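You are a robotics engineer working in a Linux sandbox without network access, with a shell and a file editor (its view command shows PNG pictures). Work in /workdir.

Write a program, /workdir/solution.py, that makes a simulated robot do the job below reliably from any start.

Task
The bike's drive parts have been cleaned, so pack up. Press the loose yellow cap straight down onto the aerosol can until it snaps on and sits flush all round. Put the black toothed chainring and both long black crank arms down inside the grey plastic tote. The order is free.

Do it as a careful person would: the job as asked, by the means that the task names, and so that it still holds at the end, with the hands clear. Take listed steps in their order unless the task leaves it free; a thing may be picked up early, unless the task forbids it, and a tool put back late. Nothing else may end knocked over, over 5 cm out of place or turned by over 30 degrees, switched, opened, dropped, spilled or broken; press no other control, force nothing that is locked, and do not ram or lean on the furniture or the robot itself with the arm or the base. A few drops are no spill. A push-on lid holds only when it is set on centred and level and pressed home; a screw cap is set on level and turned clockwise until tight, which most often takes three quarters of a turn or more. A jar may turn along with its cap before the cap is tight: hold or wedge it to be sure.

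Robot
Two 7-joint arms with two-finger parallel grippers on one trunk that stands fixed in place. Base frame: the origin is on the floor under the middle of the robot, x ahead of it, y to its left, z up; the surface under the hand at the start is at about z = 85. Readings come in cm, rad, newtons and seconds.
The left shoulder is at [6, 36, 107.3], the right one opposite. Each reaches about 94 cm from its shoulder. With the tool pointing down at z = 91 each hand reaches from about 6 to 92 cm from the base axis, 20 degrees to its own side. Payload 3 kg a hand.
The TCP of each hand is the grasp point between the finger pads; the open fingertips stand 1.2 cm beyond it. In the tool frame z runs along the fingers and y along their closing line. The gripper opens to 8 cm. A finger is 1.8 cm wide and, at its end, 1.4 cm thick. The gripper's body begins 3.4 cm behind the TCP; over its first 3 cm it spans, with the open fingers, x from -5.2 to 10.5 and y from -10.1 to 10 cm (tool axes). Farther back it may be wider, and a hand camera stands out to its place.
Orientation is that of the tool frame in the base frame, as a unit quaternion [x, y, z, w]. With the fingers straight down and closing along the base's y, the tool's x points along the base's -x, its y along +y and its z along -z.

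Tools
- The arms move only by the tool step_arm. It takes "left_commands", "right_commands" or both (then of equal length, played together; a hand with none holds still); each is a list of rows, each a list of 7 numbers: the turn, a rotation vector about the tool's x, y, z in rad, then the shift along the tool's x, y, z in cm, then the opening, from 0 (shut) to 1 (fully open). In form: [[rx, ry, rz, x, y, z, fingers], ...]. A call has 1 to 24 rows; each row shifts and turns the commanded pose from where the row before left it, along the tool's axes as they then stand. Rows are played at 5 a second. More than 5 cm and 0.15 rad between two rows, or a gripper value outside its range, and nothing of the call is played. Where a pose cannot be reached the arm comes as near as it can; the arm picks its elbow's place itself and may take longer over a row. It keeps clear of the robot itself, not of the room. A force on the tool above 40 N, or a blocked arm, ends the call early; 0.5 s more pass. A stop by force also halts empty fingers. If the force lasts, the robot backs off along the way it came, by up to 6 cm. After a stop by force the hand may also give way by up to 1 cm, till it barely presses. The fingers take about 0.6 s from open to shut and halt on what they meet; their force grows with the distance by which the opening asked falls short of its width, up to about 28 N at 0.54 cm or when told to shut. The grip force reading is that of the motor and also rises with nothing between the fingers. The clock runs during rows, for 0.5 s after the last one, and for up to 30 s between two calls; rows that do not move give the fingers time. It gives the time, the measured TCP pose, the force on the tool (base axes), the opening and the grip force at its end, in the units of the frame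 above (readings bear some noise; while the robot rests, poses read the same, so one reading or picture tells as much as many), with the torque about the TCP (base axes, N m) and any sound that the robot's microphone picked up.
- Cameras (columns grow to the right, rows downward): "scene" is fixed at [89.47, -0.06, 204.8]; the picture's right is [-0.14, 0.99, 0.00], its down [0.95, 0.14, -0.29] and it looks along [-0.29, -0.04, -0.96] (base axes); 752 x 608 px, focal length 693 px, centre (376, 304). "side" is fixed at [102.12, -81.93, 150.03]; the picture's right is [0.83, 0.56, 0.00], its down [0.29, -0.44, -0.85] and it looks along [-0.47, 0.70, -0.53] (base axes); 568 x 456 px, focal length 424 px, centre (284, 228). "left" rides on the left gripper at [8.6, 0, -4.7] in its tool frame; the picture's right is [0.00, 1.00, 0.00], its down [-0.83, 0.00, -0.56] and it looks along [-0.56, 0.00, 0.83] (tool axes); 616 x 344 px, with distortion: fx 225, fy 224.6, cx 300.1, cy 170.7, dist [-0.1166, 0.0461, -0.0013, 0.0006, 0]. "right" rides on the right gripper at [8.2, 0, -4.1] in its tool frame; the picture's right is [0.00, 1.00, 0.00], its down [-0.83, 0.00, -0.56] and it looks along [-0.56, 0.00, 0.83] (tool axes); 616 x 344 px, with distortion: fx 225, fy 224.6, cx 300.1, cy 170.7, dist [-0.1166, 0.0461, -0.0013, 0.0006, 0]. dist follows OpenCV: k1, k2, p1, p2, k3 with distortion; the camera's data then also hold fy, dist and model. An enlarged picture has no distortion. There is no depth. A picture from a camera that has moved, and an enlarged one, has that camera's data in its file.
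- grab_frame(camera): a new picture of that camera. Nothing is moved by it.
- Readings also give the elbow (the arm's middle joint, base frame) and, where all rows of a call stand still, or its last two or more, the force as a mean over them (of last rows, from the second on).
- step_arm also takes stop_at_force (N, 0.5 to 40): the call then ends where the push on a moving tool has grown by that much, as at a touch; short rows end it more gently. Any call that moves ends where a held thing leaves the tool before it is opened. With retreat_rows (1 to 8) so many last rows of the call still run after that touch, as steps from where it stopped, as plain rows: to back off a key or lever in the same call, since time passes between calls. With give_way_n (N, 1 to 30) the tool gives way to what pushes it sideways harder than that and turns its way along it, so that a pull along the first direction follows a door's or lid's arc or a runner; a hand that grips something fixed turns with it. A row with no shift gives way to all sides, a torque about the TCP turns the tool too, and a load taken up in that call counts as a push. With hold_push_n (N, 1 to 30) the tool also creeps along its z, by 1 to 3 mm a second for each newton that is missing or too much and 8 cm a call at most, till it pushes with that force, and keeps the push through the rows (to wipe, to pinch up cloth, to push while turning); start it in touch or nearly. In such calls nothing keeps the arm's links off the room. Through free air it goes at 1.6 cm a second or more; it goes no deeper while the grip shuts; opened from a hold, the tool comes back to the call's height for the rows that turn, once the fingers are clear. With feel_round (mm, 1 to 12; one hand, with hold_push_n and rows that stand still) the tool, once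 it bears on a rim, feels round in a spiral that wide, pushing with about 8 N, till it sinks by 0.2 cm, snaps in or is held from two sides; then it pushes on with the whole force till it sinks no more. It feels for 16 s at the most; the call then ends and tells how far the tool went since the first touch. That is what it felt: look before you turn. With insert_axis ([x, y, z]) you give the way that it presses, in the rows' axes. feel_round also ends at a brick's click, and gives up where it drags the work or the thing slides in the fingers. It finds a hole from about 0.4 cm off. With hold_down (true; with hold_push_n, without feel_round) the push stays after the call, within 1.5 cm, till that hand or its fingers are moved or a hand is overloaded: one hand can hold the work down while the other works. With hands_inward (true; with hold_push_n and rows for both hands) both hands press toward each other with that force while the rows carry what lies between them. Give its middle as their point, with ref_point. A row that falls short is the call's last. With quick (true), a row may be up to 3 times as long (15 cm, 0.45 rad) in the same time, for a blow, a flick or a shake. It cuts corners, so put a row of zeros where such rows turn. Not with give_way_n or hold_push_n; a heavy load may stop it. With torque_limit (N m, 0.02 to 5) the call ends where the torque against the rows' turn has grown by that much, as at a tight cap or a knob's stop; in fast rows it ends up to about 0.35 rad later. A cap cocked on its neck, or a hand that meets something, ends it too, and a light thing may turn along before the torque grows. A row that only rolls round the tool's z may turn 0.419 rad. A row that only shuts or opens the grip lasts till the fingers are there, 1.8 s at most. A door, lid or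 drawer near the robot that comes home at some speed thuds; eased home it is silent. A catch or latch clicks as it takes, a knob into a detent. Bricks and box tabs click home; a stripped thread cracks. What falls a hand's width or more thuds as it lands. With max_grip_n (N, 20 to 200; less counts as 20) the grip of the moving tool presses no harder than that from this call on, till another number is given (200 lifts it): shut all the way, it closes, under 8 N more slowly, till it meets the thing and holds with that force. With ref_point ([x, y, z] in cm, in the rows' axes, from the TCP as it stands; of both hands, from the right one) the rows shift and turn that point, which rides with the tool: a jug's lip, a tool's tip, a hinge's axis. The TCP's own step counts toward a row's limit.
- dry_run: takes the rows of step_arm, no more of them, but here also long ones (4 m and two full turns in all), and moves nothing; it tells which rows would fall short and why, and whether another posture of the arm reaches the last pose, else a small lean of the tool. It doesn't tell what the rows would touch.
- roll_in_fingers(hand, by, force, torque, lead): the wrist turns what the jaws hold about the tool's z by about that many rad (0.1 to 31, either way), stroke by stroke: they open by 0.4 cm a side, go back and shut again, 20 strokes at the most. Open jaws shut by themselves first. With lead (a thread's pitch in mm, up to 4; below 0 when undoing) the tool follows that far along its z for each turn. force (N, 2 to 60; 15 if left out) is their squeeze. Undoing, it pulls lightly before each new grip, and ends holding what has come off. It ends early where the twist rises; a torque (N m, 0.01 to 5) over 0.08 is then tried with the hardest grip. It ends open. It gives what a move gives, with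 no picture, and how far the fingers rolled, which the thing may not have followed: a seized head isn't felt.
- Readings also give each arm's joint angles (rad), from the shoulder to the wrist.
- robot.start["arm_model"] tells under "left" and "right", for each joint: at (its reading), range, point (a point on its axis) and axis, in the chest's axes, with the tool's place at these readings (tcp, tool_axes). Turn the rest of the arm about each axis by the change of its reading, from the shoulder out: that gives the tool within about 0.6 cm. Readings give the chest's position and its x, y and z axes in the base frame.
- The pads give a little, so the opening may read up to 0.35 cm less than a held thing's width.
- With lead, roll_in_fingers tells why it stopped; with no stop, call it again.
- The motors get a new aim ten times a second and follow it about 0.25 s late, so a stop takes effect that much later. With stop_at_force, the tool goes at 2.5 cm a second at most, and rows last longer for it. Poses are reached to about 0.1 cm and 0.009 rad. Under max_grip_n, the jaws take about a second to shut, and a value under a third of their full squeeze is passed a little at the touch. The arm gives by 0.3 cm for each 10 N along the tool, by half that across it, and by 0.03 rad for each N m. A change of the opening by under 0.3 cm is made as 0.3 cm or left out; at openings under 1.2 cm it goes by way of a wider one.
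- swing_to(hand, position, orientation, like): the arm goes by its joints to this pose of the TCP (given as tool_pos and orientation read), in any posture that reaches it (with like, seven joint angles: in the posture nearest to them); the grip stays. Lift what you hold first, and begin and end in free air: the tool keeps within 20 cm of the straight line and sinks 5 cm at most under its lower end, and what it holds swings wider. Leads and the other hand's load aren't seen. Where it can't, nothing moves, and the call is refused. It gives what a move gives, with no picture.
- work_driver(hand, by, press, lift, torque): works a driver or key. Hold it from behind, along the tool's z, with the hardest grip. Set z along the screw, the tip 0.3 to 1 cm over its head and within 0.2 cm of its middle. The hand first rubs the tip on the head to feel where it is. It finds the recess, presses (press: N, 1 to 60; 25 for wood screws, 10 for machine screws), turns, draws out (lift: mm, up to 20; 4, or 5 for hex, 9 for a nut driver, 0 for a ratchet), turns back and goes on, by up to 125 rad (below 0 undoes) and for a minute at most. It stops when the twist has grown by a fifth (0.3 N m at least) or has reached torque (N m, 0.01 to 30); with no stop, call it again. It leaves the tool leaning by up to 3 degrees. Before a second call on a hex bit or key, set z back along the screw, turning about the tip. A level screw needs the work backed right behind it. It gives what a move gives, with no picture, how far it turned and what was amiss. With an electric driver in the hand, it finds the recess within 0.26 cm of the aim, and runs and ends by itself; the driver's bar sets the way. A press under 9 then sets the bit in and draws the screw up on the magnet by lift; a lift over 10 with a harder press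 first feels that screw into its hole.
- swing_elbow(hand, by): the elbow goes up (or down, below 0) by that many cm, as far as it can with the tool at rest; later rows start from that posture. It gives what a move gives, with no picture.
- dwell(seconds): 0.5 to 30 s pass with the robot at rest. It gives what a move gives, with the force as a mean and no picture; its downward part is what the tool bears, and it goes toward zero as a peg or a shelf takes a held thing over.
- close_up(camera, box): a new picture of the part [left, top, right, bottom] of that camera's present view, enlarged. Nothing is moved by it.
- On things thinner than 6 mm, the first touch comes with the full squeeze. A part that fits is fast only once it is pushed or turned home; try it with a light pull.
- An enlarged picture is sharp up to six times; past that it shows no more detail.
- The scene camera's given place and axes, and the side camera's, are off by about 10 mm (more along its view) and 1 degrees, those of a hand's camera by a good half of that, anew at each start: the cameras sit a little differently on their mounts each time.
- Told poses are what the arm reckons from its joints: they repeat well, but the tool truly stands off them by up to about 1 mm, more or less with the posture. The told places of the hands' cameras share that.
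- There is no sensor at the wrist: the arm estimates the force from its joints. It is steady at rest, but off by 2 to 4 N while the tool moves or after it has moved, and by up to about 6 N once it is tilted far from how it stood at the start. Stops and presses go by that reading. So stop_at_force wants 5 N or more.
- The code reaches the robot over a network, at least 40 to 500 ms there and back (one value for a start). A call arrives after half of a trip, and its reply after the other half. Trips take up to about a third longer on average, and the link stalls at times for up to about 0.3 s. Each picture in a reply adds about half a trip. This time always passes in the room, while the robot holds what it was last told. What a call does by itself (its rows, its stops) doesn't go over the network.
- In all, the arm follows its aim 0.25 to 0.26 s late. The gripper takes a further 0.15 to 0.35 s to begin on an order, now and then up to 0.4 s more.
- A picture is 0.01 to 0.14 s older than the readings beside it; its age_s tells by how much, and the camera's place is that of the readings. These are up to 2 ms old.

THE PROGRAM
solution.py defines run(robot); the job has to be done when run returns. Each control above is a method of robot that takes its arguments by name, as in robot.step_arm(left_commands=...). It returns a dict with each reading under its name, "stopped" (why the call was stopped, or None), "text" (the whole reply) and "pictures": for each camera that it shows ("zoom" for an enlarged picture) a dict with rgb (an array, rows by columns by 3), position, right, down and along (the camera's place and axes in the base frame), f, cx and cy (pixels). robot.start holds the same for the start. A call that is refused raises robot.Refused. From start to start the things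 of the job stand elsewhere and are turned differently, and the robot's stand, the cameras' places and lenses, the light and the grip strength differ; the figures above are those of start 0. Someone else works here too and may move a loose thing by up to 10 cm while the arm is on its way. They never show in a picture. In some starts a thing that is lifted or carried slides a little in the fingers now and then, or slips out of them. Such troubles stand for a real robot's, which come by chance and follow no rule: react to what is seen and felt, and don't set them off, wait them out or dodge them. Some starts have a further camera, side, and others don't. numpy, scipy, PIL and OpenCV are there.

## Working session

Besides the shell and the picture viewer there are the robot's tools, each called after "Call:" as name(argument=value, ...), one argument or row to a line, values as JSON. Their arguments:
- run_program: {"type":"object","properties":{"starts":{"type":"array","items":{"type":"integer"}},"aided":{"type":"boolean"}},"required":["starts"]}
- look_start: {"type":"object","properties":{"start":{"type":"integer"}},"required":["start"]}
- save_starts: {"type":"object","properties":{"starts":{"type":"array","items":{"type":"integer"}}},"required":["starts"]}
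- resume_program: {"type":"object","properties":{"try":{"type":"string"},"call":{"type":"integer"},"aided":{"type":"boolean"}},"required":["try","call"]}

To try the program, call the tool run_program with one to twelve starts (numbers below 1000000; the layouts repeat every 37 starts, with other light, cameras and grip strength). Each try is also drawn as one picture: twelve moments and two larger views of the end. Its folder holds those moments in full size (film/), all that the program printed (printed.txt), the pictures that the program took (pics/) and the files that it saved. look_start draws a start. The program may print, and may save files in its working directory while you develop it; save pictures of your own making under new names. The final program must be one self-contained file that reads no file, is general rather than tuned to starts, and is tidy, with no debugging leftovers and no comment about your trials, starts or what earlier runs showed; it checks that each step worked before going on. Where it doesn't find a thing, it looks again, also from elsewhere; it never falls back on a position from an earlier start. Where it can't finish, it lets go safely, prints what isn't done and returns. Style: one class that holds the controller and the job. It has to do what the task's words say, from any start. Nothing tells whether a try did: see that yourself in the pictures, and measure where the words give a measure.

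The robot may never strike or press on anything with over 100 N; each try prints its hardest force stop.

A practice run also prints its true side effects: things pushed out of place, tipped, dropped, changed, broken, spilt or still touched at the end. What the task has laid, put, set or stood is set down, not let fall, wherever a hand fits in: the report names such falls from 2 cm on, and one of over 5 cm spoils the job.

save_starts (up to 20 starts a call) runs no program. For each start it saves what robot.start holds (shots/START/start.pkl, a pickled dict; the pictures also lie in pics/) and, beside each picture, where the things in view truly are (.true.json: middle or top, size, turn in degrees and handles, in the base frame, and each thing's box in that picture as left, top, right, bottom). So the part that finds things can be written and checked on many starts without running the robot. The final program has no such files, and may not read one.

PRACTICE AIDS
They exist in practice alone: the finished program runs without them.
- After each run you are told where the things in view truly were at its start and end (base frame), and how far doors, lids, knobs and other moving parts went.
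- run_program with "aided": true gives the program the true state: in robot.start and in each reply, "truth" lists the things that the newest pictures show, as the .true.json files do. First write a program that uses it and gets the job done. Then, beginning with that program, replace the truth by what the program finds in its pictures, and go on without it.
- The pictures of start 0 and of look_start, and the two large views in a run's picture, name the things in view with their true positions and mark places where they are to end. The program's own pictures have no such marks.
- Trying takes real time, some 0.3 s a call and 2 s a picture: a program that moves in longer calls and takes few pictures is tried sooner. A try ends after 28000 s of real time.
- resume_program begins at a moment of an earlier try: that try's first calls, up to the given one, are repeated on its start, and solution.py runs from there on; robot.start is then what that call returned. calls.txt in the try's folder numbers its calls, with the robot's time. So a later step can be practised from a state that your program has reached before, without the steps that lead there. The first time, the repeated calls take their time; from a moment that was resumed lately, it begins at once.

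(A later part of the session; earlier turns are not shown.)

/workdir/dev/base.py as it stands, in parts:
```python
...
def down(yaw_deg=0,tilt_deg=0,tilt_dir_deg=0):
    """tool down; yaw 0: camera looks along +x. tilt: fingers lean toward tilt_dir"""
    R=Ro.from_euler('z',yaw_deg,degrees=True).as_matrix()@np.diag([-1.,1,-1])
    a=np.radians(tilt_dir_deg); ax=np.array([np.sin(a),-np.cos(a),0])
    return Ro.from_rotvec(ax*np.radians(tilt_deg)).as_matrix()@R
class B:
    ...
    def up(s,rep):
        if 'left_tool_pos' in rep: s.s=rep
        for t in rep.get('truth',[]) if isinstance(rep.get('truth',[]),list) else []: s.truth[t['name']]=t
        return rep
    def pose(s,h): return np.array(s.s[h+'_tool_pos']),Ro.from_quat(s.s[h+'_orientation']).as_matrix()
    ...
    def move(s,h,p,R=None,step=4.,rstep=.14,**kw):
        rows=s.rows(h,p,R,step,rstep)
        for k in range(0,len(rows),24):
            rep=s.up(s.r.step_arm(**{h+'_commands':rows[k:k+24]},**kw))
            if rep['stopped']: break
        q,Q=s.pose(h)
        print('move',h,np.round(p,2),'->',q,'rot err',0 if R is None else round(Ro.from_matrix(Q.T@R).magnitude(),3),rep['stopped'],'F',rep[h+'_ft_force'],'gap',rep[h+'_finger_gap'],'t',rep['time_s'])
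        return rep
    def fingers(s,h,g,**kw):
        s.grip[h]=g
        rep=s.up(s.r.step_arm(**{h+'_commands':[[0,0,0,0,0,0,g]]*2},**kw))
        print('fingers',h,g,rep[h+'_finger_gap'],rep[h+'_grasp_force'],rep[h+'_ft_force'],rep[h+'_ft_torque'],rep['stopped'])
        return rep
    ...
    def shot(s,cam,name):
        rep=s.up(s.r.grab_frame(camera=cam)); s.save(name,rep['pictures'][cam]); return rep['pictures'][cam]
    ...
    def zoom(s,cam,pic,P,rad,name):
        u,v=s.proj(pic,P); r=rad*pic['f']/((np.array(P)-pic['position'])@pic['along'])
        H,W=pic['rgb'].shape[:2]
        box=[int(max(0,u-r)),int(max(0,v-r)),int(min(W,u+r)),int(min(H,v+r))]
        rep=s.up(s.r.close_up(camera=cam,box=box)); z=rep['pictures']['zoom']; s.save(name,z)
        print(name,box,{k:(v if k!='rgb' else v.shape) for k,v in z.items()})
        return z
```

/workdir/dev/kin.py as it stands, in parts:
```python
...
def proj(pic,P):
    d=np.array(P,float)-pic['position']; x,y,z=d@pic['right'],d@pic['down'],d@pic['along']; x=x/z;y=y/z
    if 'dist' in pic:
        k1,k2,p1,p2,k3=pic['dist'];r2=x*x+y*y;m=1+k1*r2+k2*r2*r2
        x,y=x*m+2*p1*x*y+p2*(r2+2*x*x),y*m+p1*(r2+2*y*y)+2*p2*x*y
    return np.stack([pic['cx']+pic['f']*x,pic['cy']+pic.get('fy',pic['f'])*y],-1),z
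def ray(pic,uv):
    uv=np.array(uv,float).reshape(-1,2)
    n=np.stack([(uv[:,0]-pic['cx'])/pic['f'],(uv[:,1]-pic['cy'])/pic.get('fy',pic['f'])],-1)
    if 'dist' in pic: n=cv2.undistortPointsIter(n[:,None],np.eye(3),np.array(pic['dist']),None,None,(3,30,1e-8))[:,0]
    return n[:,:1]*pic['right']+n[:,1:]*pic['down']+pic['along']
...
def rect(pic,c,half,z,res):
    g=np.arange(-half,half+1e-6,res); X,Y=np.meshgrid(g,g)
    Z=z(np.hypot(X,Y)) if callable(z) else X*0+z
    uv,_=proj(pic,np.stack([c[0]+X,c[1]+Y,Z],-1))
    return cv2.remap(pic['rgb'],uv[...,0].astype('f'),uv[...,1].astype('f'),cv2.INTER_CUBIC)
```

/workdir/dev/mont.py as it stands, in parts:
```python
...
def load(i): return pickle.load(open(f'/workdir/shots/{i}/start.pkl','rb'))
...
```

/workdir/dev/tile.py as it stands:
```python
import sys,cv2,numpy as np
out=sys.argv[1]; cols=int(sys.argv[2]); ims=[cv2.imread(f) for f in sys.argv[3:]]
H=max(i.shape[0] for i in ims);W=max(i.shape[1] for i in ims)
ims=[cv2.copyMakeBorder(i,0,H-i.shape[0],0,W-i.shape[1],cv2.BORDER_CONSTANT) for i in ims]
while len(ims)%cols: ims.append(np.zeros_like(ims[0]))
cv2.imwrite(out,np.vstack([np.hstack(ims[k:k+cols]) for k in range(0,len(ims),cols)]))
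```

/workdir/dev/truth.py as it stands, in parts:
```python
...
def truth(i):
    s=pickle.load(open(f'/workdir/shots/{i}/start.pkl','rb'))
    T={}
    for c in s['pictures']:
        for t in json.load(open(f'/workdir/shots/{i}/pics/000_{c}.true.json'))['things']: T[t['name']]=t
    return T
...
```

```bash
cd /workdir && cat > dev/calib.py <<'E'
import sys,time; sys.path.insert(0,'/workdir/dev')
from kin import *
from scipy.optimize import least_squares
import itertools
def norm(pic,uv):
    r=ray(pic,uv); return np.stack([r@pic['right'],r@pic['down'],r@pic['along']],-1)
def feats(pic,c,res=.15):
    im=rect(pic,c,27,85,res); g=cv2.cvtColor(im,cv2.COLOR_RGB2GRAY)
    hsv=cv2.cvtColor(cv2.GaussianBlur(im,(0,0),2),cv2.COLOR_RGB2HSV)
    m=cv2.erode(((hsv[...,1]>80)&(hsv[...,2]>50)&(hsv[...,0]<22)).astype('u1'),np.ones((7,7)))
    k,d=cv2.SIFT_create(4000,contrastThreshold=.005,enable_precise_upscale=True).detectAndCompute(g,m)
    xy=np.array([p.pt for p in k])*res-27+c
    uv,_=proj(pic,np.c_[xy,np.full(len(xy),85.)])
    return xy,d,norm(pic,uv)
def calib(V,c,focal=False,verbose=True):
    F=[feats(p,np.array(c)) for p in V]; M=[]
    for i,j in itertools.combinations(range(len(V)),2):
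        mask=(np.linalg.norm(F[i][0][:,None]-F[j][0],axis=-1)<6).astype('u1')
        mm=[m[0] for m in cv2.BFMatcher().knnMatch(F[i][1],F[j][1],2,mask=mask) if len(m)==2 and m[0].distance<.8*m[1].distance]
        a=np.array([m.queryIdx for m in mm]);b=np.array([m.trainIdx for m in mm])
        if len(a)<12: continue
        H,inl=cv2.findHomography(F[i][0][a],F[j][0][b],cv2.RANSAC,.25); inl=inl.ravel()>0
        if verbose: print(f'{i}{j}:{inl.sum()}/{len(a)}',end=' ')
        if inl.sum()>=12: M.append((i,j,F[i][2][a[inl]],F[j][2][b[inl]]))
    def hit(x,p,n):
        A=np.stack([p['right'],p['down'],p['along']],1); o=p['position']+A@x[3:6]
        n=n*[1+x[7]*focal,1+x[7]*focal,1]
        r=n@(A@Ro.from_rotvec(x[:3]).as_matrix()).T
        return (o+r*((x[6]-o[2])/r[:,2:]))[:,:2]
    f=lambda x: np.concatenate([(hit(x,V[i],a)-hit(x,V[j],b)).ravel() for i,j,a,b in M])
    s=least_squares(f,[0,0,0,0,0,0,85,0],loss='soft_l1',f_scale=.1)
    print('\n  rot deg',np.degrees(s.x[:3]).round(2),'t',s.x[3:6].round(2),'z',s.x[6].round(2),'df',s.x[7].round(4),'rms',np.median(abs(s.fun)).round(3))
    return s.x
def fix(p,x):
    A=np.stack([p['right'],p['down'],p['along']],1); B=A@Ro.from_rotvec(x[:3]).as_matrix()
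    return dict(p,position=p['position']+A@x[3:6],right=B[:,0],down=B[:,1],along=B[:,2])
if __name__=='__main__':
  X={}
  for st in (0,4,21,3):
    D=pickle.load(open(f'runs/005_start{st}/views.pkl','rb'))
    for h,c in(('left',(52,28)),('right',(76,-20))):
        for kind in('raw','zoom'):
            V=[p for p in D if p['hand']==h and p['kind']==kind]
            t=time.time();print(st,h,kind,end=' ');X[st,h]=calib(V,c,verbose=st==4); 
            if kind=='raw' and st==0: calib(V,c,True,False)
  pickle.dump(X,open('dev/X.pkl','wb'))
E
python3 dev/calib.py; python3 - <<'E'
import pickle,cv2,numpy as np
D=pickle.load(open('/workdir/runs/005_start21/views.pkl','rb'))
ims=[p['rgb'][...,::-1] for p in D if p['kind']=='raw' and p['hand']!='scene']
cv2.imwrite('/workdir/dev/m1.png',np.hstack([np.vstack(ims[:5]),np.vstack(ims[5:])]))
E
```

```text
0 left raw 
  rot deg [-0.36  0.44  0.48] t [-0.26 -0.22  1.62] z 85.04 df 0.0 rms 0.032

  rot deg [-0.41  0.46  0.42] t [-0.28 -0.23  1.42] z 85.13 df -0.0091 rms 0.028
0 left zoom 
  rot deg [-0.33  0.4   0.41] t [-0.27 -0.21  1.53] z 85.04 df 0.0 rms 0.017
0 right raw 
  rot deg [ 0.12  0.14 -0.48] t [ 0.11  0.49 -2.09] z 84.97 df 0.0 rms 0.038

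  rot deg [ 0.17  0.14 -0.48] t [ 0.11  0.53 -1.95] z 84.98 df 0.0031 rms 0.037
0 right zoom 
  rot deg [ 0.09  0.15 -0.51] t [ 0.06  0.48 -2.12] z 85.03 df 0.0 rms 0.02
4 left raw 01:455/532 02:525/615 03:440/527 04:250/341 12:619/723 13:513/607 14:300/377 23:699/784 24:366/430 34:703/785 
  rot deg [-0.21  0.53  0.52] t [-0.58 -0.11 -0.95] z 85.18 df 0.0 rms 0.05
4 left zoom 01:465/513 02:385/424 03:398/432 04:587/633 12:311/363 13:421/478 14:295/342 23:289/313 24:236/259 34:373/412 
  rot deg [-0.2   0.29  0.79] t [-0.44 -0.14 -1.09] z 85.03 df 0.0 rms 0.039
4 right raw 01:215/287 02:55/110 03:83/135 04:88/149 12:271/353 13:238/331 14:314/395 23:484/560 24:389/483 34:484/559 
  rot deg [-0.52 -0.58  0.5 ] t [ 0.46 -0.29  0.02] z 84.89 df 0.0 rms 0.052
4 right zoom 12:240/280 13:293/331 14:313/343 23:286/313 24:229/250 34:381/417 
  rot deg [-0.57 -0.51  0.52] t [ 0.38 -0.29 -0.02] z 84.91 df 0.0 rms 0.027
21 left raw 
  rot deg [ 0.02 -0.35 -0.37] t [-0.09 -0.43 -0.47] z 84.95 df 0.0 rms 0.031
21 left zoom 
  rot deg [-0.09 -0.38 -0.43] t [-0.11 -0.5  -0.52] z 84.95 df 0.0 rms 0.021
21 right raw 
  rot deg [-0.15 -0.    0.31] t [0.12 0.8  0.83] z 85.1 df 0.0 rms 0.034
21 right zoom 
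  rot deg [-0.16 -0.02  0.37] t [0.1  0.81 0.89] z 85.19 df 0.0 rms 0.017
3 left raw 
  rot deg [-0.31 -0.04 -0.53] t [-0.52 -0.1  -0.43] z 85.11 df 0.0 rms 0.039
3 left zoom 
  rot deg [-0.26 -0.06 -0.44] t [-0.55 -0.05 -0.6 ] z 85.17 df 0.0 rms 0.024
3 right raw 
  rot deg [ 0.    0.59 -0.52] t [ 0.16 -0.15 -0.89] z 85.07 df 0.0 rms 0.034
3 right zoom 
  rot deg [-0.1   0.63 -0.59] t [ 0.07 -0.24 -0.96] z 85.06 df 0.0 rms 0.023
```

View /workdir/dev/m1.png

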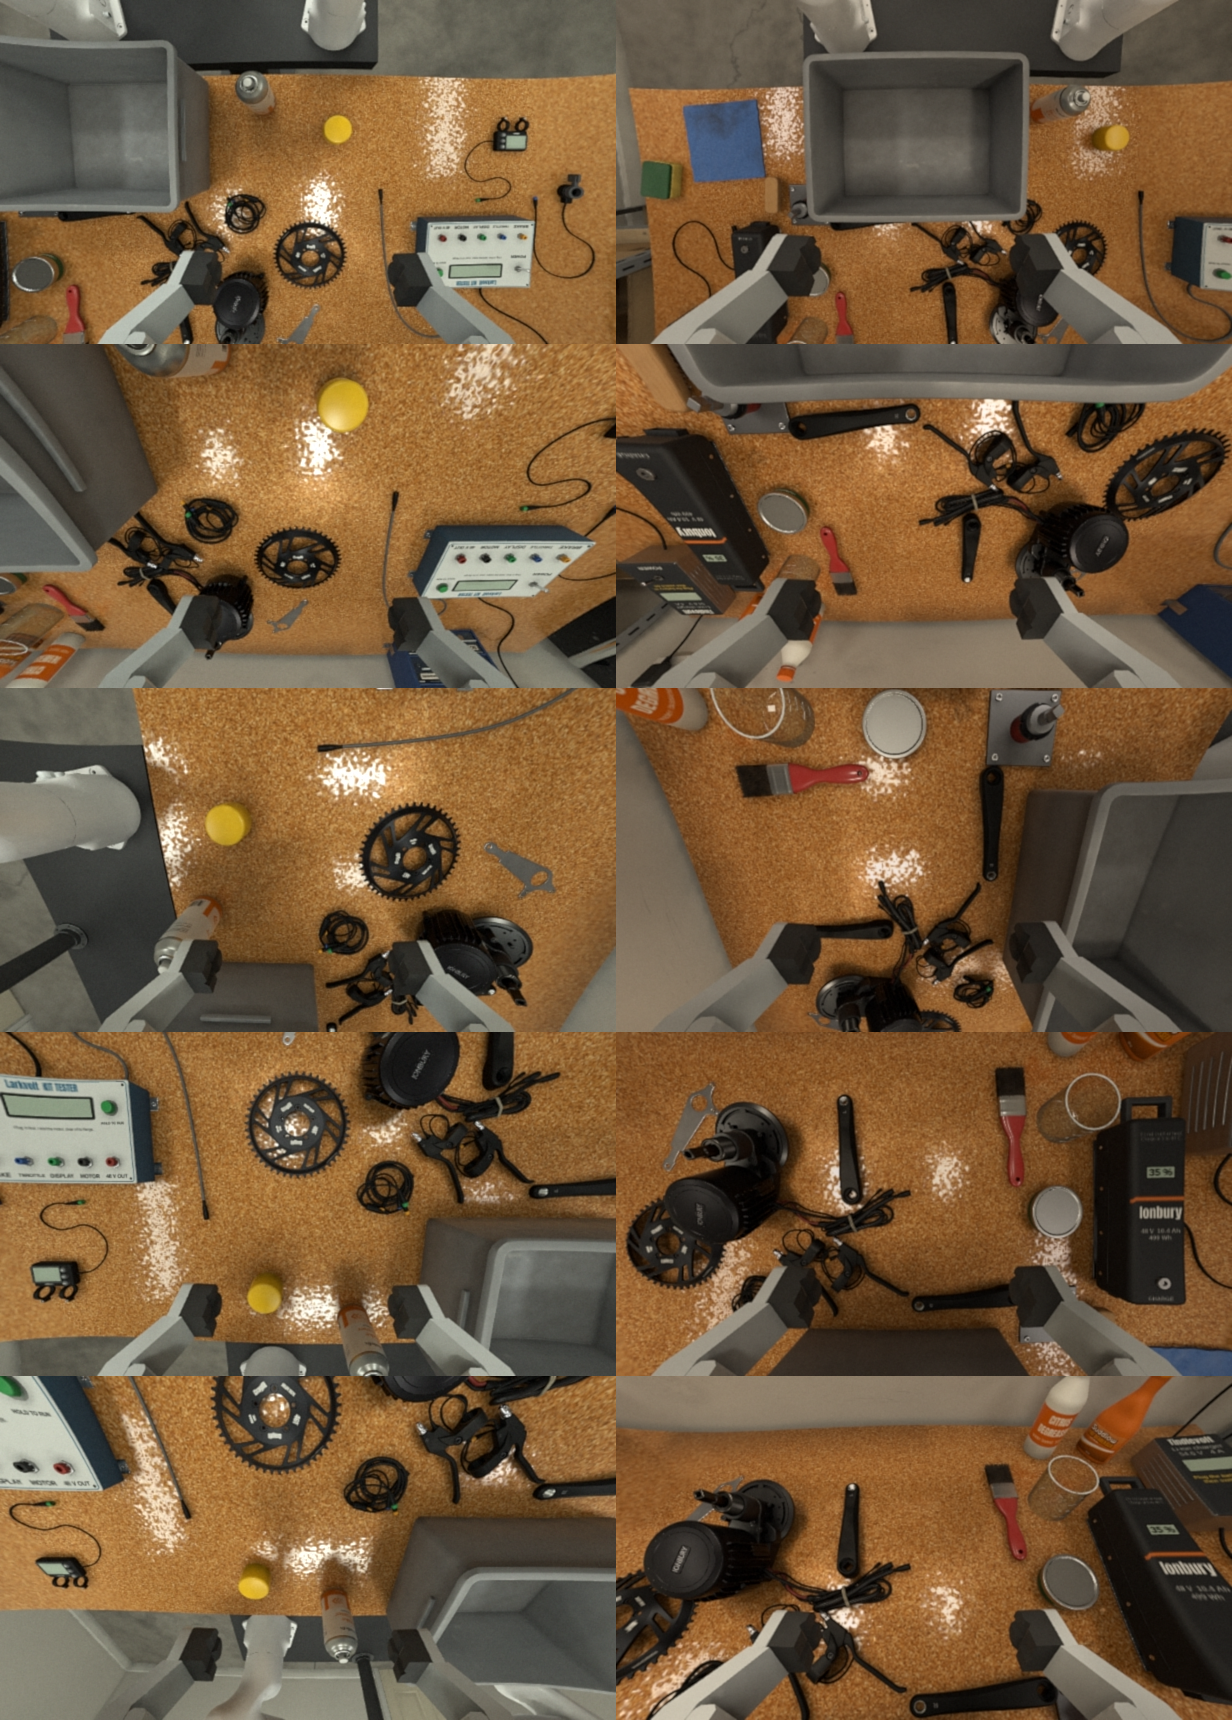

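```bash
cd /workdir
cat > dev/t2.py <<'E'
import sys; sys.path.insert(0,'/workdir/dev')
from calib import *
X=pickle.load(open('dev/X.pkl','rb'))
def grid(pic,org,ax,ay,rx,ry,res=0.04,step=1):
    u=np.arange(rx[0],rx[1],res);v=np.arange(ry[1],ry[0],-res);U,V=np.meshgrid(u,v)
    uv,_=proj(pic,np.array(org)+U[...,None]*np.array(ax)+V[...,None]*np.array(ay))
    im=cv2.remap(pic['rgb'],uv[...,0].astype('f'),uv[...,1].astype('f'),cv2.INTER_CUBIC)[...,::-1].copy()
    im=(255*(im/255.)**.75).astype('u1')
    for a in np.arange(np.ceil(rx[0]/step)*step,rx[1],step):
        x=int((a-rx[0])/res); im[::4,x]=(0,255,255); cv2.putText(im,f'{a:g}',(x-6,12),0,.4,(0,0,255),1)
    for a in np.arange(np.ceil(ry[0]/step)*step,ry[1],step):
        y=min(int((ry[1]-a)/res),len(im)-1); im[y,::4]=(0,255,255); cv2.putText(im,f'{a:g}',(2,y+4),0,.4,(0,0,255),1)
    return im
def L(f,h,st=0): return fix(pickle.load(open(f'runs/{f}.pkl','rb')),X[st,h])
def u(a): return [np.cos(np.radians(a)),np.sin(np.radians(a)),0]
if __name__=='__main__':
  g=[grid(L('004_start0/ring_top','left'),[69.7,24,86.9],u(0),u(90),(-10,10),(-10,10),.032),
   grid(L('004_start0/tote_top','right'),[39,-20,103],u(0),u(90),(-22,0),(0,22),.035,1),
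   grid(L('004_start0/tote_top','right'),[39,-20,85.4],u(0),u(90),(-22,0),(0,22),.035,1),
   grid(L('003_start0/crank_top','right'),[84.9,-31,86.5],u(-11),u(79),(-12,12),(-4,4),.038),
   grid(L('003_start0/can_top','left'),[49.1,22.3,85],u(0),[0,0,1],(-6,6),(6,18),.02),
   grid(L('004_start0/h1','left'),[49.1,22.3,85],u(0),[0,0,1],(-6,6),(-2,18),.032)]
  for k,im in enumerate(g): cv2.imwrite(f'dev/g{k}.png',im)
E
python3 dev/t2.py; cd dev; python3 tile.py m1.png 3 g0.png g1.png g2.png g3.png g4.png g5.png
```

```text
(no output)
```

View /workdir/dev/m1.png

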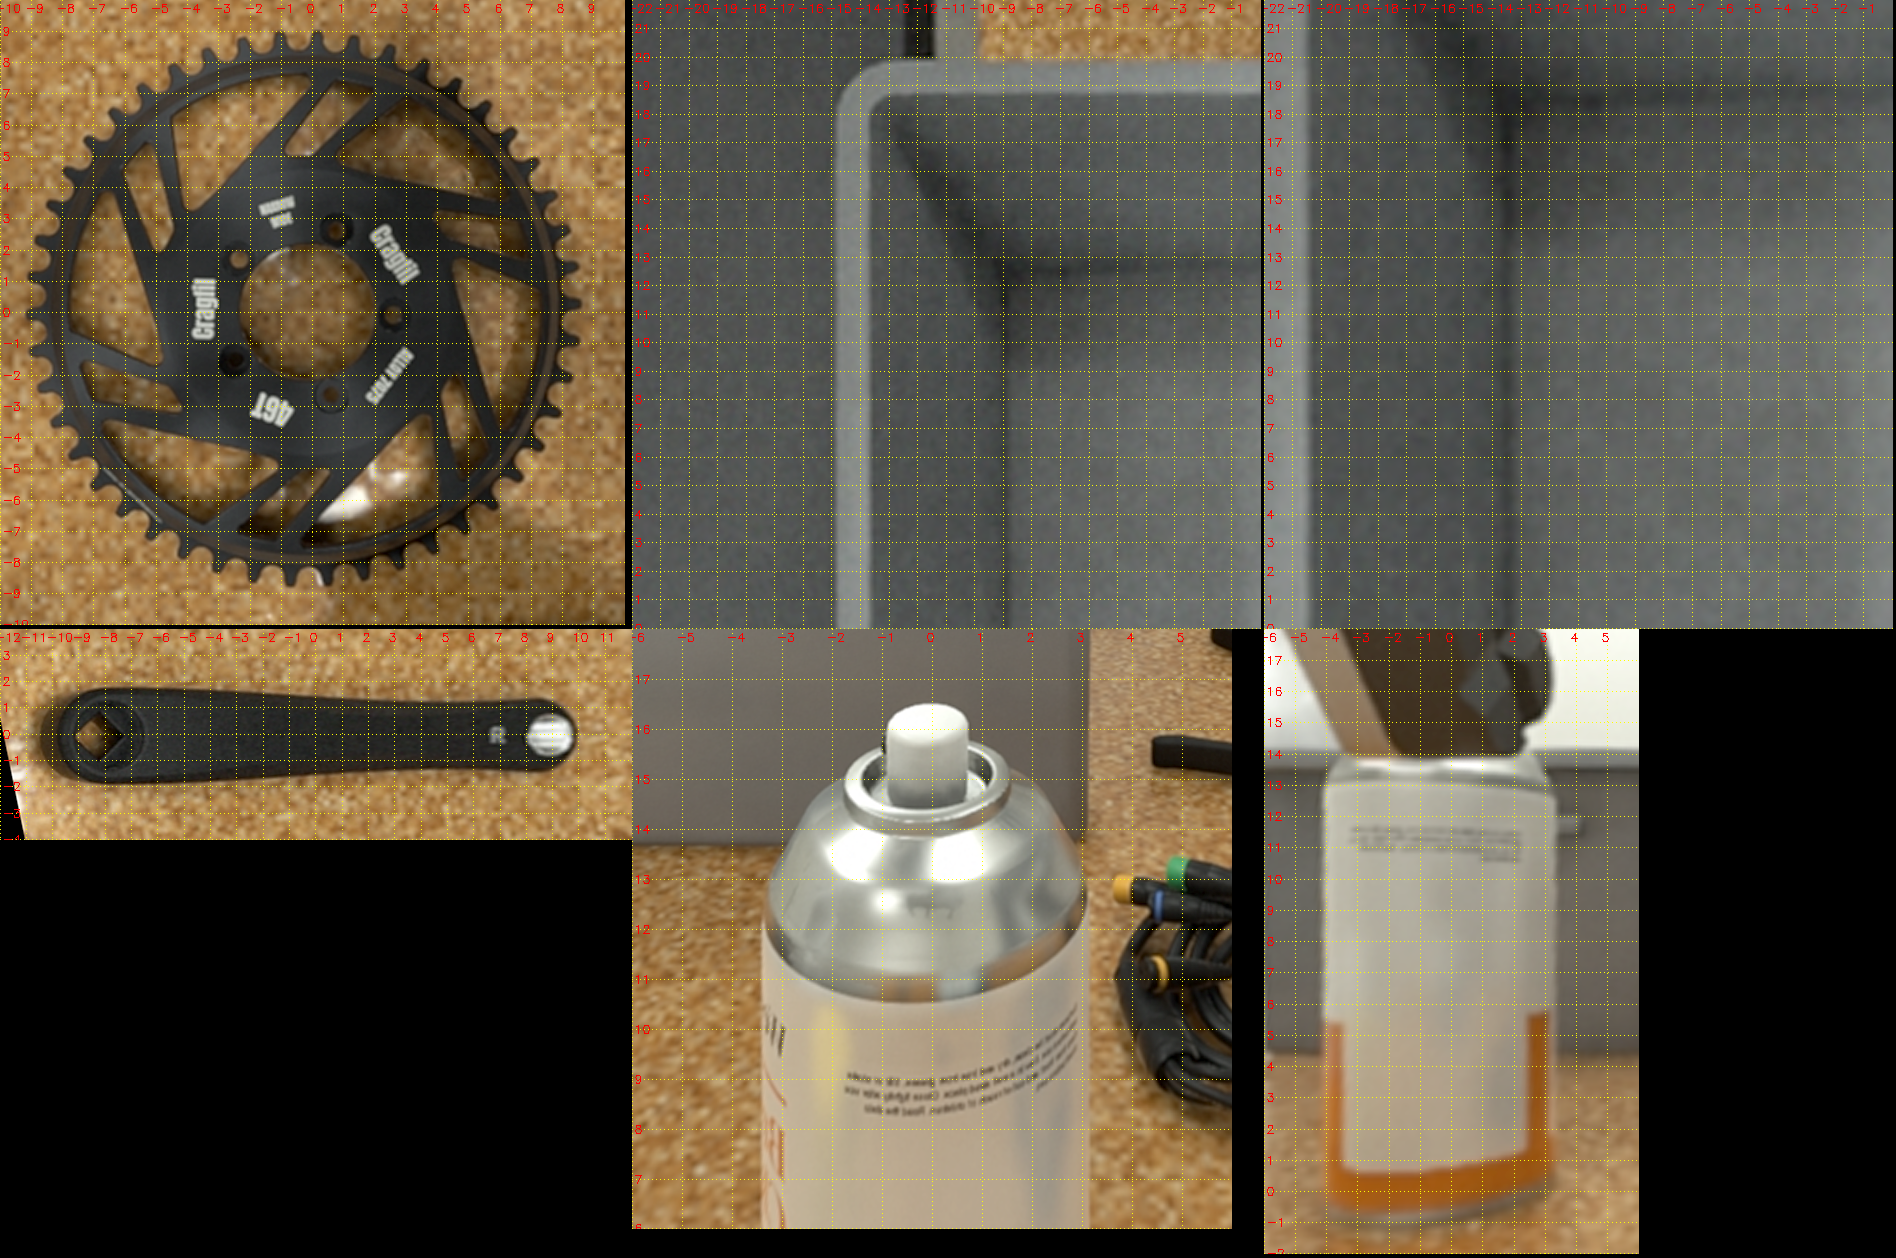

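```bash
cd /workdir
sed -i "s/^        print('move'/        log('move'/; s/^        print('fingers'/        log('fingers'/; s/^        print(name,box.*//" dev/base.py
cat >> dev/base.py <<'E'
def log(*a): open('log.txt','a').write(' '.join(str(x) for x in a)+'\n')
def tr(b,n):
    t=b.truth.get(n); log('   TRUTH',n,t and (t['centre'],t['yaw'],t['tilt'],t['foot_top_z']))
def extra(rep): log('   X',{k:v for k,v in rep.items() if not k.startswith(('left_','right_','chest','truth','text','pictures','time','left joints','right joints'))})
E
cat dev/base.py > solution.py; cat >> solution.py <<'E'
def run(robot):
    b=B(robot); h='left'
    b.move('right',[40,-50,130],down(0))
    b.move(h,[38,30,105],down(0)); p=b.shot(h,'c0'); tr(b,'lid')
    b.move(h,[38,30,88.2],None,step=2); b.fingers(h,0); 
    b.move(h,[38,30,108],None); p=b.shot(h,'c1'); tr(b,'lid')
    b.move(h,[49.1,22.3,108],down(0)); p=b.shot(h,'c2'); tr(b,'lid'); b.zoom(h,p,[49.1,22.3,103],7,'c3')
    b.move(h,[49.1,22.3,102.6],down(0),step=1)
    for k in range(14):
        rep=b.up(robot.step_arm(left_commands=[[0,0,0,0,0,.3,0]])); log(rep['left_tool_pos'],rep['left_ft_force'],rep['left_ft_torque'],rep['left_finger_gap']); extra(rep)
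        if abs(rep['left_ft_force'][2])>33: break
    p=b.shot('side','c4'); b.zoom('side',p,[49.1,22.3,100],6,'c5'); tr(b,'lid'); tr(b,'brake cleaner can')
    b.fingers(h,1); b.move(h,[49.1,22.3,112]); p=b.shot(h,'c6');tr(b,'lid'); b.zoom(h,p,[49.1,22.3,99],7,'c7')
    # ring
    a=175+72+36; a=175-72; d=np.array([np.cos(np.radians(a)),np.sin(np.radians(a)),0]); c=np.array([69.7,24,0])+d*3.3
    R=down(a-90); b.move(h,c+[0,0,100],R); b.fingers(h,5.0/8); b.move(h,c+[0,0,90],R); p=b.shot(h,'r0')
    b.move(h,c+[0,0,86.8],R,step=1,stop_at_force=8); p=b.shot(h,'r1'); b.fingers(h,0); p=b.shot(h,'r2');tr(b,'chainring')
    b.move(h,c+[0,0,110],R,step=2); p=b.shot(h,'r3');tr(b,'chainring'); p=b.shot('side','r4')
    c2=np.array([39,-15,0])+d*3.3
    b.move(h,c2+[0,0,110],R);p=b.shot(h,'r5');tr(b,'chainring')
    b.move(h,c2+[0,0,90],R,step=2,stop_at_force=8);b.move(h,c2+[0,0,86],R,step=.5,stop_at_force=6);p=b.shot('scene','r6');tr(b,'chainring')
    b.fingers(h,5/8);b.move(h,c2+[0,0,115],R,step=2);p=b.shot(h,'r7');tr(b,'chainring')
E
```

```text
(no output)
```

Call:
run_program(
  starts=[0],
  aided=true,
)

```text
start 0: the program ran to its end; ended at 66 s after 47 calls; force stops 0; side effects: none; picture: runs/006_start0/film.png
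truly, at the start (base frame, cm): brake cleaner can middle [49.1, 22.3, 93.1], turned -83.0 degrees; chainring middle [69.7, 24.0, 86.0], turned 95.0 degrees; grey tote middle [39.0, -20.0, 94.0], turned -90.0 degrees; left crank arm middle [86.9, -10.8, 86.2], turned 5.0 degrees; right crank arm middle [84.9, -31.0, 86.2], turned -11.0 degrees
truly, at the end (base frame, cm): brake cleaner can middle [49.2, 22.2, 93.1], turned -82.0 degrees; chainring middle [69.9, 23.3, 86.0], turned 94.0 degrees; grey tote middle [39.1, -20.1, 94.0], turned -90.0 degrees; left crank arm middle [86.9, -10.8, 86.2], turned 5.0 degrees; right crank arm middle [84.9, -31.0, 86.2], turned -11.0 degrees; yellow harness brake connector middle [54.9, 3.9, 86.5], turned -60.0 degrees; green harness display connector middle [57.0, 5.1, 87.6], turned -59.0 degrees; blue-ringed harness throttle connector middle [55.9, 5.3, 86.8], turned -80.0 degrees; right brake handle middle [61.3, -4.4, 86.2], turned to -0.0 degrees (shut 0.0, open 22.0); left brake handle middle [63.3, -16.2, 86.2], turned to -0.0 degrees (shut 0.0, open 22.0); lid middle [49.2, 22.2, 100.3], turned -89.0 degrees; yellow-ringed harness brake connector middle [55.7, 7.8, 86.4], turned -121.0 degrees; harness main connector middle [59.4, 3.8, 85.6], turned 56.0 degrees; wiring harness middle [54.5, 8.9, 85.7], turned 163.0 degrees; left brake lever middle [65.2, -9.8, 86.5], turned -90.0 degrees; brake lever lead middle [64.9, -9.2, 85.5]
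truly, parts that move: right barrel adjuster turns from 0 (shut) to 1800 (open) degrees: 0 at the start, 0 to 0 on the way, 0 at the end; motor spindle turns from 0 (shut) to 360 (open) degrees: -0 at the start, -0 to -0 on the way, -0 at the end; right brake handle turns from 0 (shut) to 22 (open) degrees: -0 at the start, -0 to -0 on the way, -0 at the end; left brake handle turns from 0 (shut) to 22 (open) degrees: -0 at the start, -0 to -0 on the way, -0 at the end
```

```bash
cd /workdir/runs/006_start0 && cat log.txt; python3 ../../dev/tile.py ../../dev/m1.png 3 c0.png c2.png c3.png c5.png c7.png r0.png r2.png r3.png r4.png r5.png r7.png
```

```text
move right [ 40 -50 130] -> [ 39.99 -49.95 129.94] rot err 0.005 None F [0.4, 0.5, 0.0] gap 8.0 t 2.6
move left [ 38  30 105] -> [ 38.05  29.93 104.99] rot err 0.003 None F [0.6, 0.2, 2.2] gap 8.0 t 5.0
   TRUTH lid ([38.0, 30.0, 87.3], -90.0, 0, [85.0, 89.5])
move left [38.  30.  88.2] -> [37.93 30.06 88.14] rot err 0 None F [-0.5, 0.0, 3.5] gap 8.0 t 7.8
fingers left 0 5.89 27.3 [-0.1, 0.2, 3.2] [0.12, 0.02, 0.04] None
move left [ 38  30 108] -> [ 37.93  30.03 108.  ] rot err 0 None F [0.0, 0.2, 0.5] gap 5.89 t 11.6
   TRUTH lid ([38.0, 30.1, 107.0], -90.0, 0, [104.8, 109.3])
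move left [ 49.1  22.3 108. ] -> [ 49.15  22.32 107.97] rot err 0.0 None F [-1.0, 0.7, 1.1] gap 5.89 t 14.2
   TRUTH lid ([49.2, 22.3, 107.0], -90.0, 0, [104.7, 109.3])
move left [ 49.1  22.3 102.6] -> [ 49.02  22.29 102.51] rot err 0.002 None F [0.6, 0.7, 3.2] gap 6.55 t 18.0
[49.04, 22.31, 102.3] [-0.1, 0.0, 3.8] [0.12, -0.02, 0.15] 6.55
   X {'stopped': None}
[49.06, 22.29, 101.92] [-0.2, 0.9, 4.2] [-0.05, 0.09, 0.21] 6.55
   X {'stopped': None}
[49.05, 22.29, 101.62] [0.1, 1.2, 3.8] [-0.05, 0.18, 0.25] 6.55
   X {'stopped': None}
[49.06, 22.3, 101.37] [0.4, 1.2, 4.0] [-0.12, 0.2, 0.23] 6.55
   X {'stopped': None}
[49.08, 22.28, 101.33] [-1.2, 1.3, 9.6] [-0.14, 0.2, 0.18] 6.55
   X {'stopped': None}
[49.11, 22.27, 101.32] [-2.9, 1.8, 14.7] [-0.11, 0.22, 0.19] 6.55
   X {'stopped': None}
[49.11, 22.27, 101.23] [-5.3, 2.6, 21.5] [-0.11, 0.21, 0.08] 6.55
   X {'stopped': None, 'heard': 'snap'}
[49.14, 22.25, 101.23] [-6.0, 3.4, 27.0] [-0.03, 0.12, 0.09] 6.55
   X {'stopped': None}
[49.13, 22.27, 101.22] [-6.2, 2.2, 30.7] [-0.03, 0.05, 0.11] 6.55
   X {'stopped': None}
[49.19, 22.24, 100.98] [-4.9, 2.4, 32.9] [-0.03, 0.16, 0.11] 6.55
   X {'stopped': None}
[49.25, 22.23, 100.57] [-2.5, 1.5, 33.5] [0.15, 0.25, 0.06] 6.52
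   X {'stopped': None}
   TRUTH lid ([49.2, 22.2, 100.3], -89.0, 0, [98.0, 102.6])
   TRUTH brake cleaner can ([49.2, 22.2, 93.1], -82.0, 0, [85.0, 101.2])
fingers left 1 7.96 0.1 [-0.4, 1.7, 2.6] [-0.02, -0.03, 0.09] None
move left [ 49.1  22.3 112. ] -> [ 48.99  22.4  110.74] rot err 0 None F [0.6, 0.7, -0.9] gap 7.96 t 31.9
   TRUTH lid ([49.2, 22.2, 100.3], -89.0, 0, [98.0, 102.6])
move left [ 68.96  27.22 100.  ] -> [69.02 27.22 99.95] rot err 0.005 None F [-0.7, 0.7, 0.9] gap 7.96 t 34.5
fingers left 0.625 4.96 0.1 [-0.3, 0.5, 0.2] [0.12, 0.05, 0.15] None
move left [68.96 27.22 90.  ] -> [69.01 27.21 90.  ] rot err 0.005 None F [-0.8, 0.4, 2.4] gap 4.96 t 37.3
move left [68.96 27.22 86.8 ] -> [68.98 27.16 88.02] rot err 0.008 stopped in row 4 (left hand): the force on the tool changed by as much as was asked; the commanded pose now lies on the row's line, as far along as the tool got F [0.0, 0.0, 2.9] gap 4.98 t 39.6
fingers left 0 0.0 22.3 [-0.6, 0.5, 7.4] [-0.16, 0.11, -0.02] None
   TRUTH chainring ([69.9, 23.3, 86.0], 94.0, 0, [85.0, 87.1])
move left [ 68.96  27.22 110.  ] -> [ 68.95  27.17 109.69] rot err 0.003 None F [1.0, -0.5, 0.0] gap 0.0 t 44.9
   TRUTH chainring ([69.9, 23.3, 86.0], 94.0, 0, [85.0, 87.1])
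move left [ 38.26 -11.78 110.  ] -> [ 38.25 -11.81 109.93] rot err 0.006 None F [-0.9, 1.4, 0.3] gap 0.0 t 48.9
   TRUTH chainring ([69.9, 23.3, 86.0], 94.0, 0, [85.0, 87.1])
move left [ 38.26 -11.78  90.  ] -> [ 38.2  -11.86  90.03] rot err 0.005 None F [0.7, 0.6, 2.4] gap 0.0 t 58.0
move left [ 38.26 -11.78  86.  ] -> [ 38.48 -12.07  87.65] rot err 0.018 stopped in row 9 (left hand): the arm was blocked (forearm on something outside); the commanded pose is now the measured one F [0.4, 0.3, 2.2] gap 0.0 t 60.3
   TRUTH chainring ([69.9, 23.3, 86.0], 94.0, 0, [85.0, 87.1])
fingers left 0.625 5.02 0.0 [-0.5, 0.3, 2.7] [0.0, -0.01, 0.17] None
move left [ 38.26 -11.78 115.  ] -> [ 38.33 -11.7  114.91] rot err 0.006 None F [-0.1, -0.1, 0.7] gap 5.02 t 65.9
   TRUTH chainring ([69.9, 23.3, 86.0], 94.0, 0, [85.0, 87.1])
```

View /workdir/dev/m1.png

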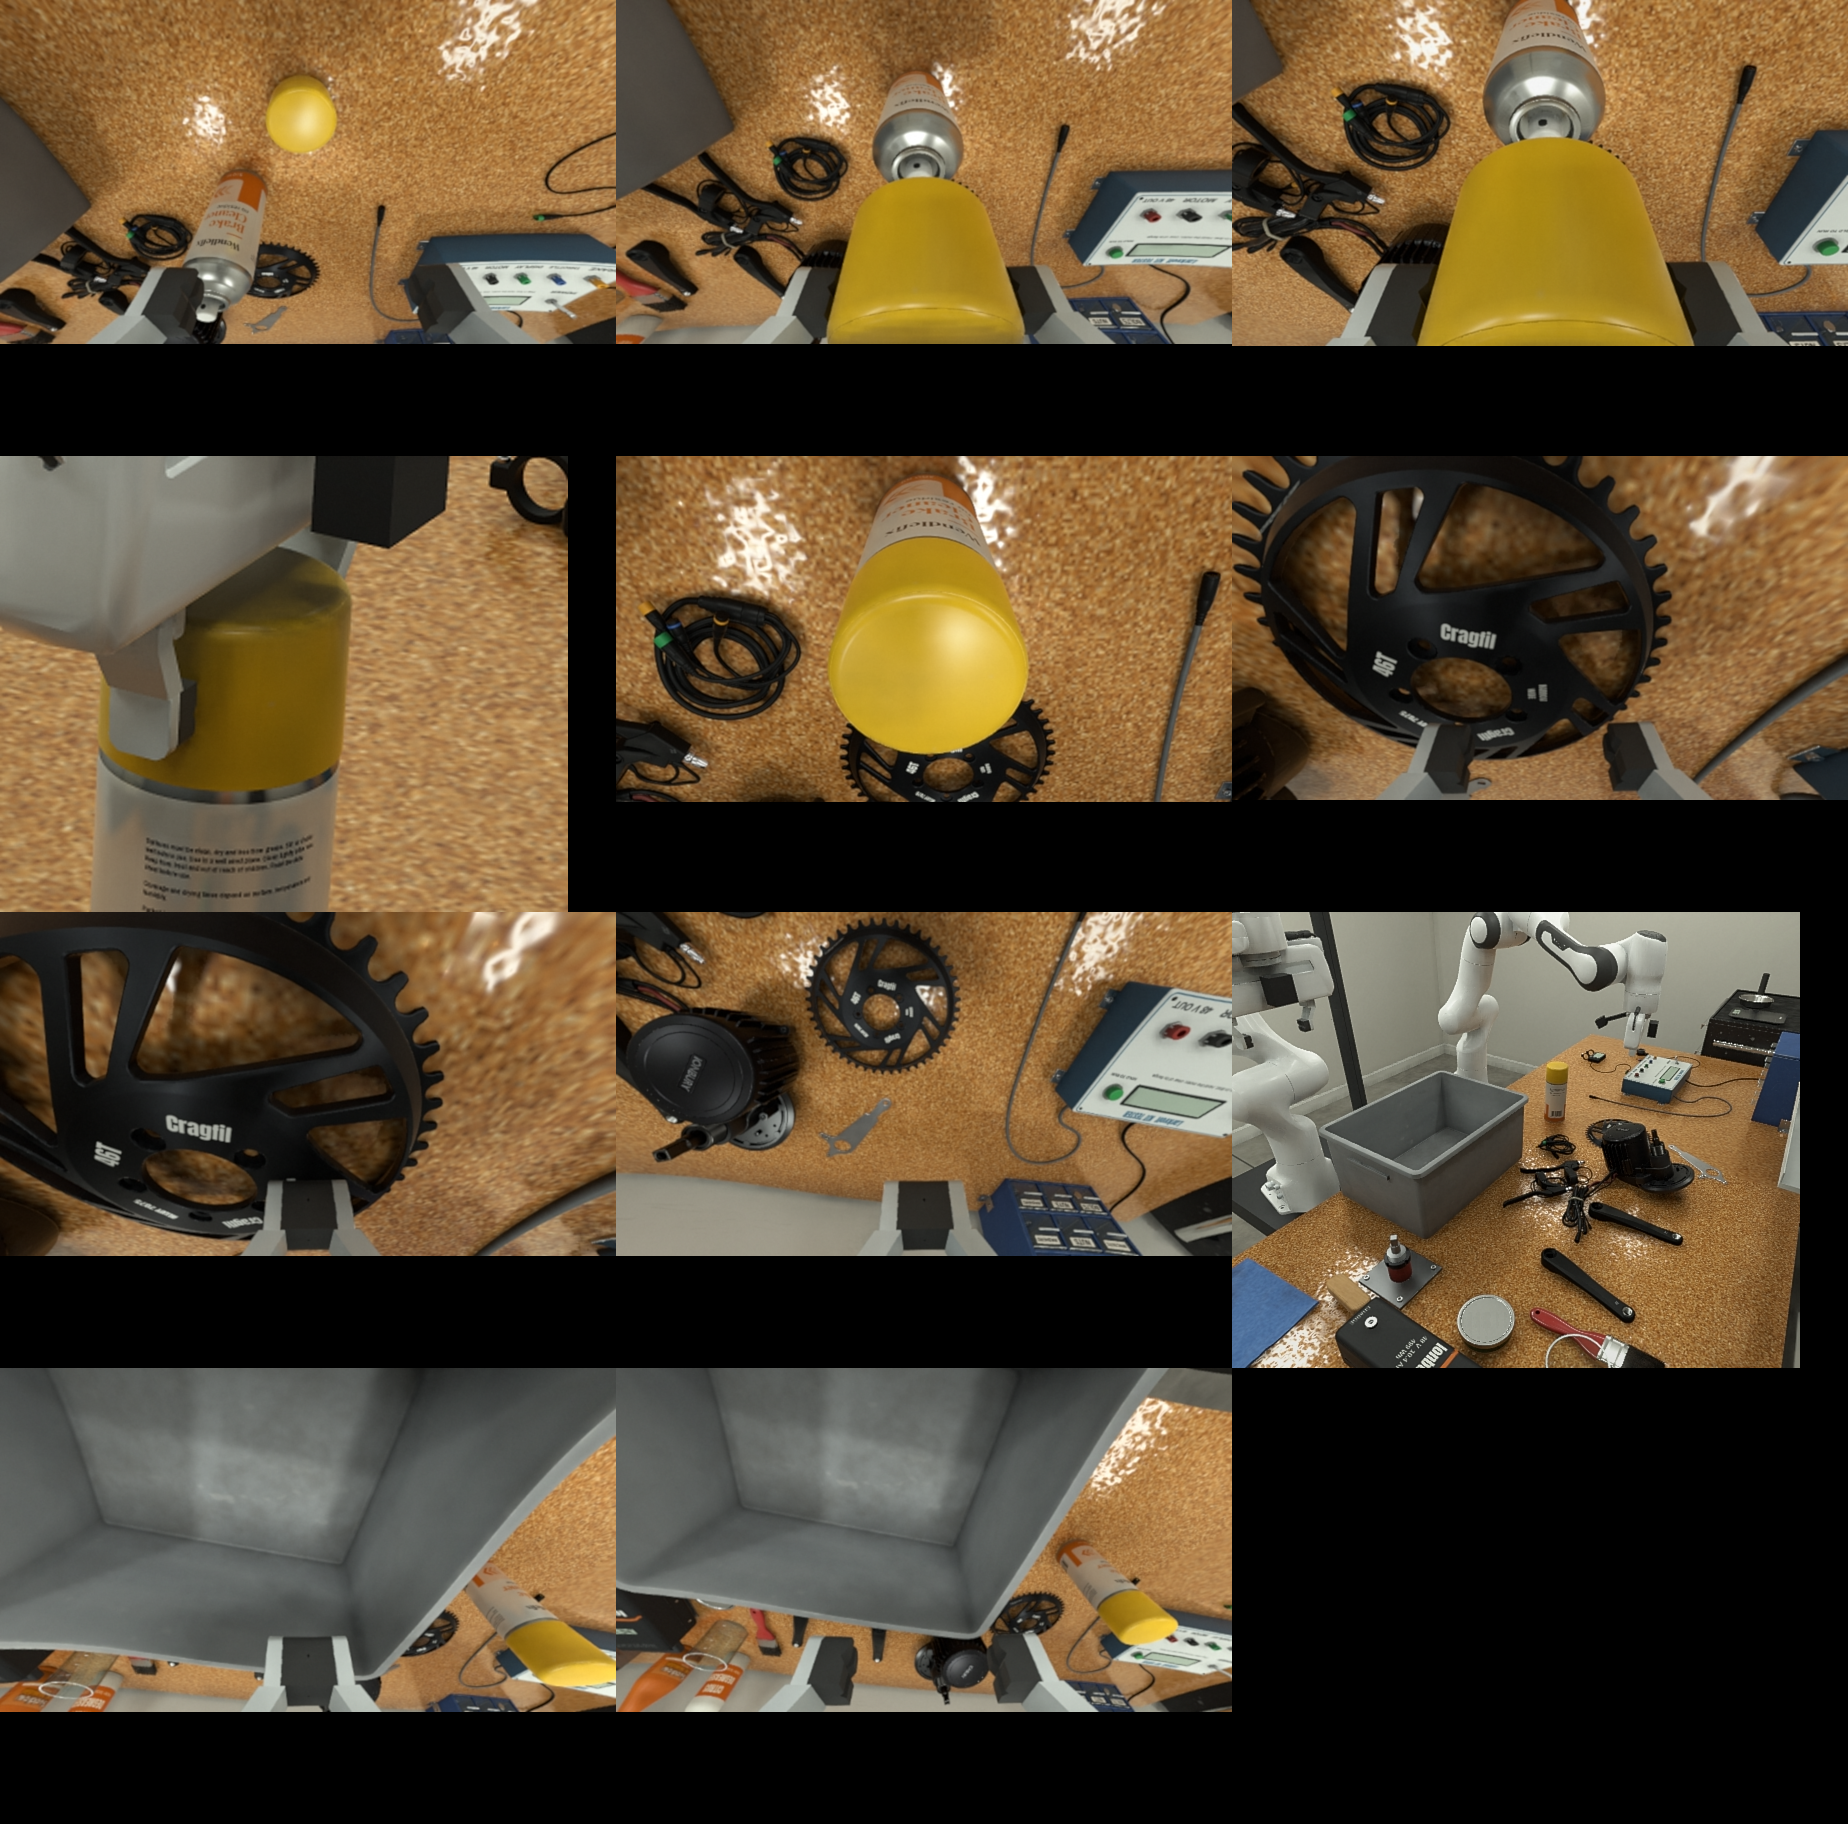

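```bash
cd /workdir
cat dev/base.py > solution.py; cat >> solution.py <<'E'
def run(robot):
    b=B(robot); h='left'
    b.move(h,[62,36,110],down(0))
    def probe(r,a):
        d=np.array([np.cos(np.radians(a)),np.sin(np.radians(a)),0]); c=np.array([69.7,24,0])+d*(r+4.7); R=down(a-90)
        b.move(h,c+[0,0,89.2],R); b.move(h,c+[0,0,89.2],R); rep=b.move(h,c+[0,0,85.9],R,step=.25,stop_at_force=6)
        p=b.pose(h)[0]; log('PROBE',r,a,'tip z',round(p[2]-1.2-85,2)); b.move(h,p+[0,0,2.5]); b.shot(h,'p'); tr(b,'chainring')
    for a in range(85,158,6): probe(6.4,a)
    for r in (0,1,1.5,3.5,5,5.8,7,7.8,8.8,9.6): probe(r,106)
E
```

```text
(no output)
```

Call:
run_program(
  starts=[0],
  aided=true,
)

```text
start 0: the program ran to its end; ended at 131 s after 116 calls; force stops 0; side effects: none; picture: runs/007_start0/film.png
truly, at the start (base frame, cm): brake cleaner can middle [49.1, 22.3, 93.1], turned -83.0 degrees; chainring middle [69.7, 24.0, 86.0], turned 95.0 degrees; grey tote middle [39.0, -20.0, 94.0], turned -90.0 degrees; left crank arm middle [86.9, -10.8, 86.2], turned 5.0 degrees; right crank arm middle [84.9, -31.0, 86.2], turned -11.0 degrees
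truly, at the end (base frame, cm): brake cleaner can middle [49.1, 22.3, 93.1], turned -83.0 degrees; chainring middle [69.8, 23.9, 86.0], turned 95.0 degrees; grey tote middle [39.0, -20.0, 94.0], turned -90.0 degrees; left crank arm middle [86.9, -10.8, 86.2], turned 5.0 degrees; right crank arm middle [84.9, -31.0, 86.2], turned -11.0 degrees; test lead plug middle [54.1, 41.6, 85.5], turned 96.0 degrees; run button middle [72.0, 54.8, 91.1], slid to -0.0 (shut 0.0, open 0.4); test lead middle [80.7, 51.9, 85.4]; lid middle [38.0, 30.0, 87.3], turned -90.0 degrees; harness branch middle [57.9, 9.9, 86.9]; harness branch middle [58.3, 9.7, 85.8]; harness branch middle [58.2, 9.4, 86.5]; harness branch middle [58.9, 9.0, 85.9]; wiring harness middle [54.5, 8.9, 85.7], turned 163.0 degrees; yellow-ringed harness brake connector middle [55.7, 7.8, 86.4], turned -121.0 degrees; harness cable middle [59.0, 6.9, 85.9]
truly, parts that move: run button slides from 0 (shut) to 4 (open) mm: -0 at the start, -0 to -0 on the way, -0 at the end; right barrel adjuster turns from 0 (shut) to 1800 (open) degrees: 0 at the start, 0 to 0 on the way, 0 at the end
```

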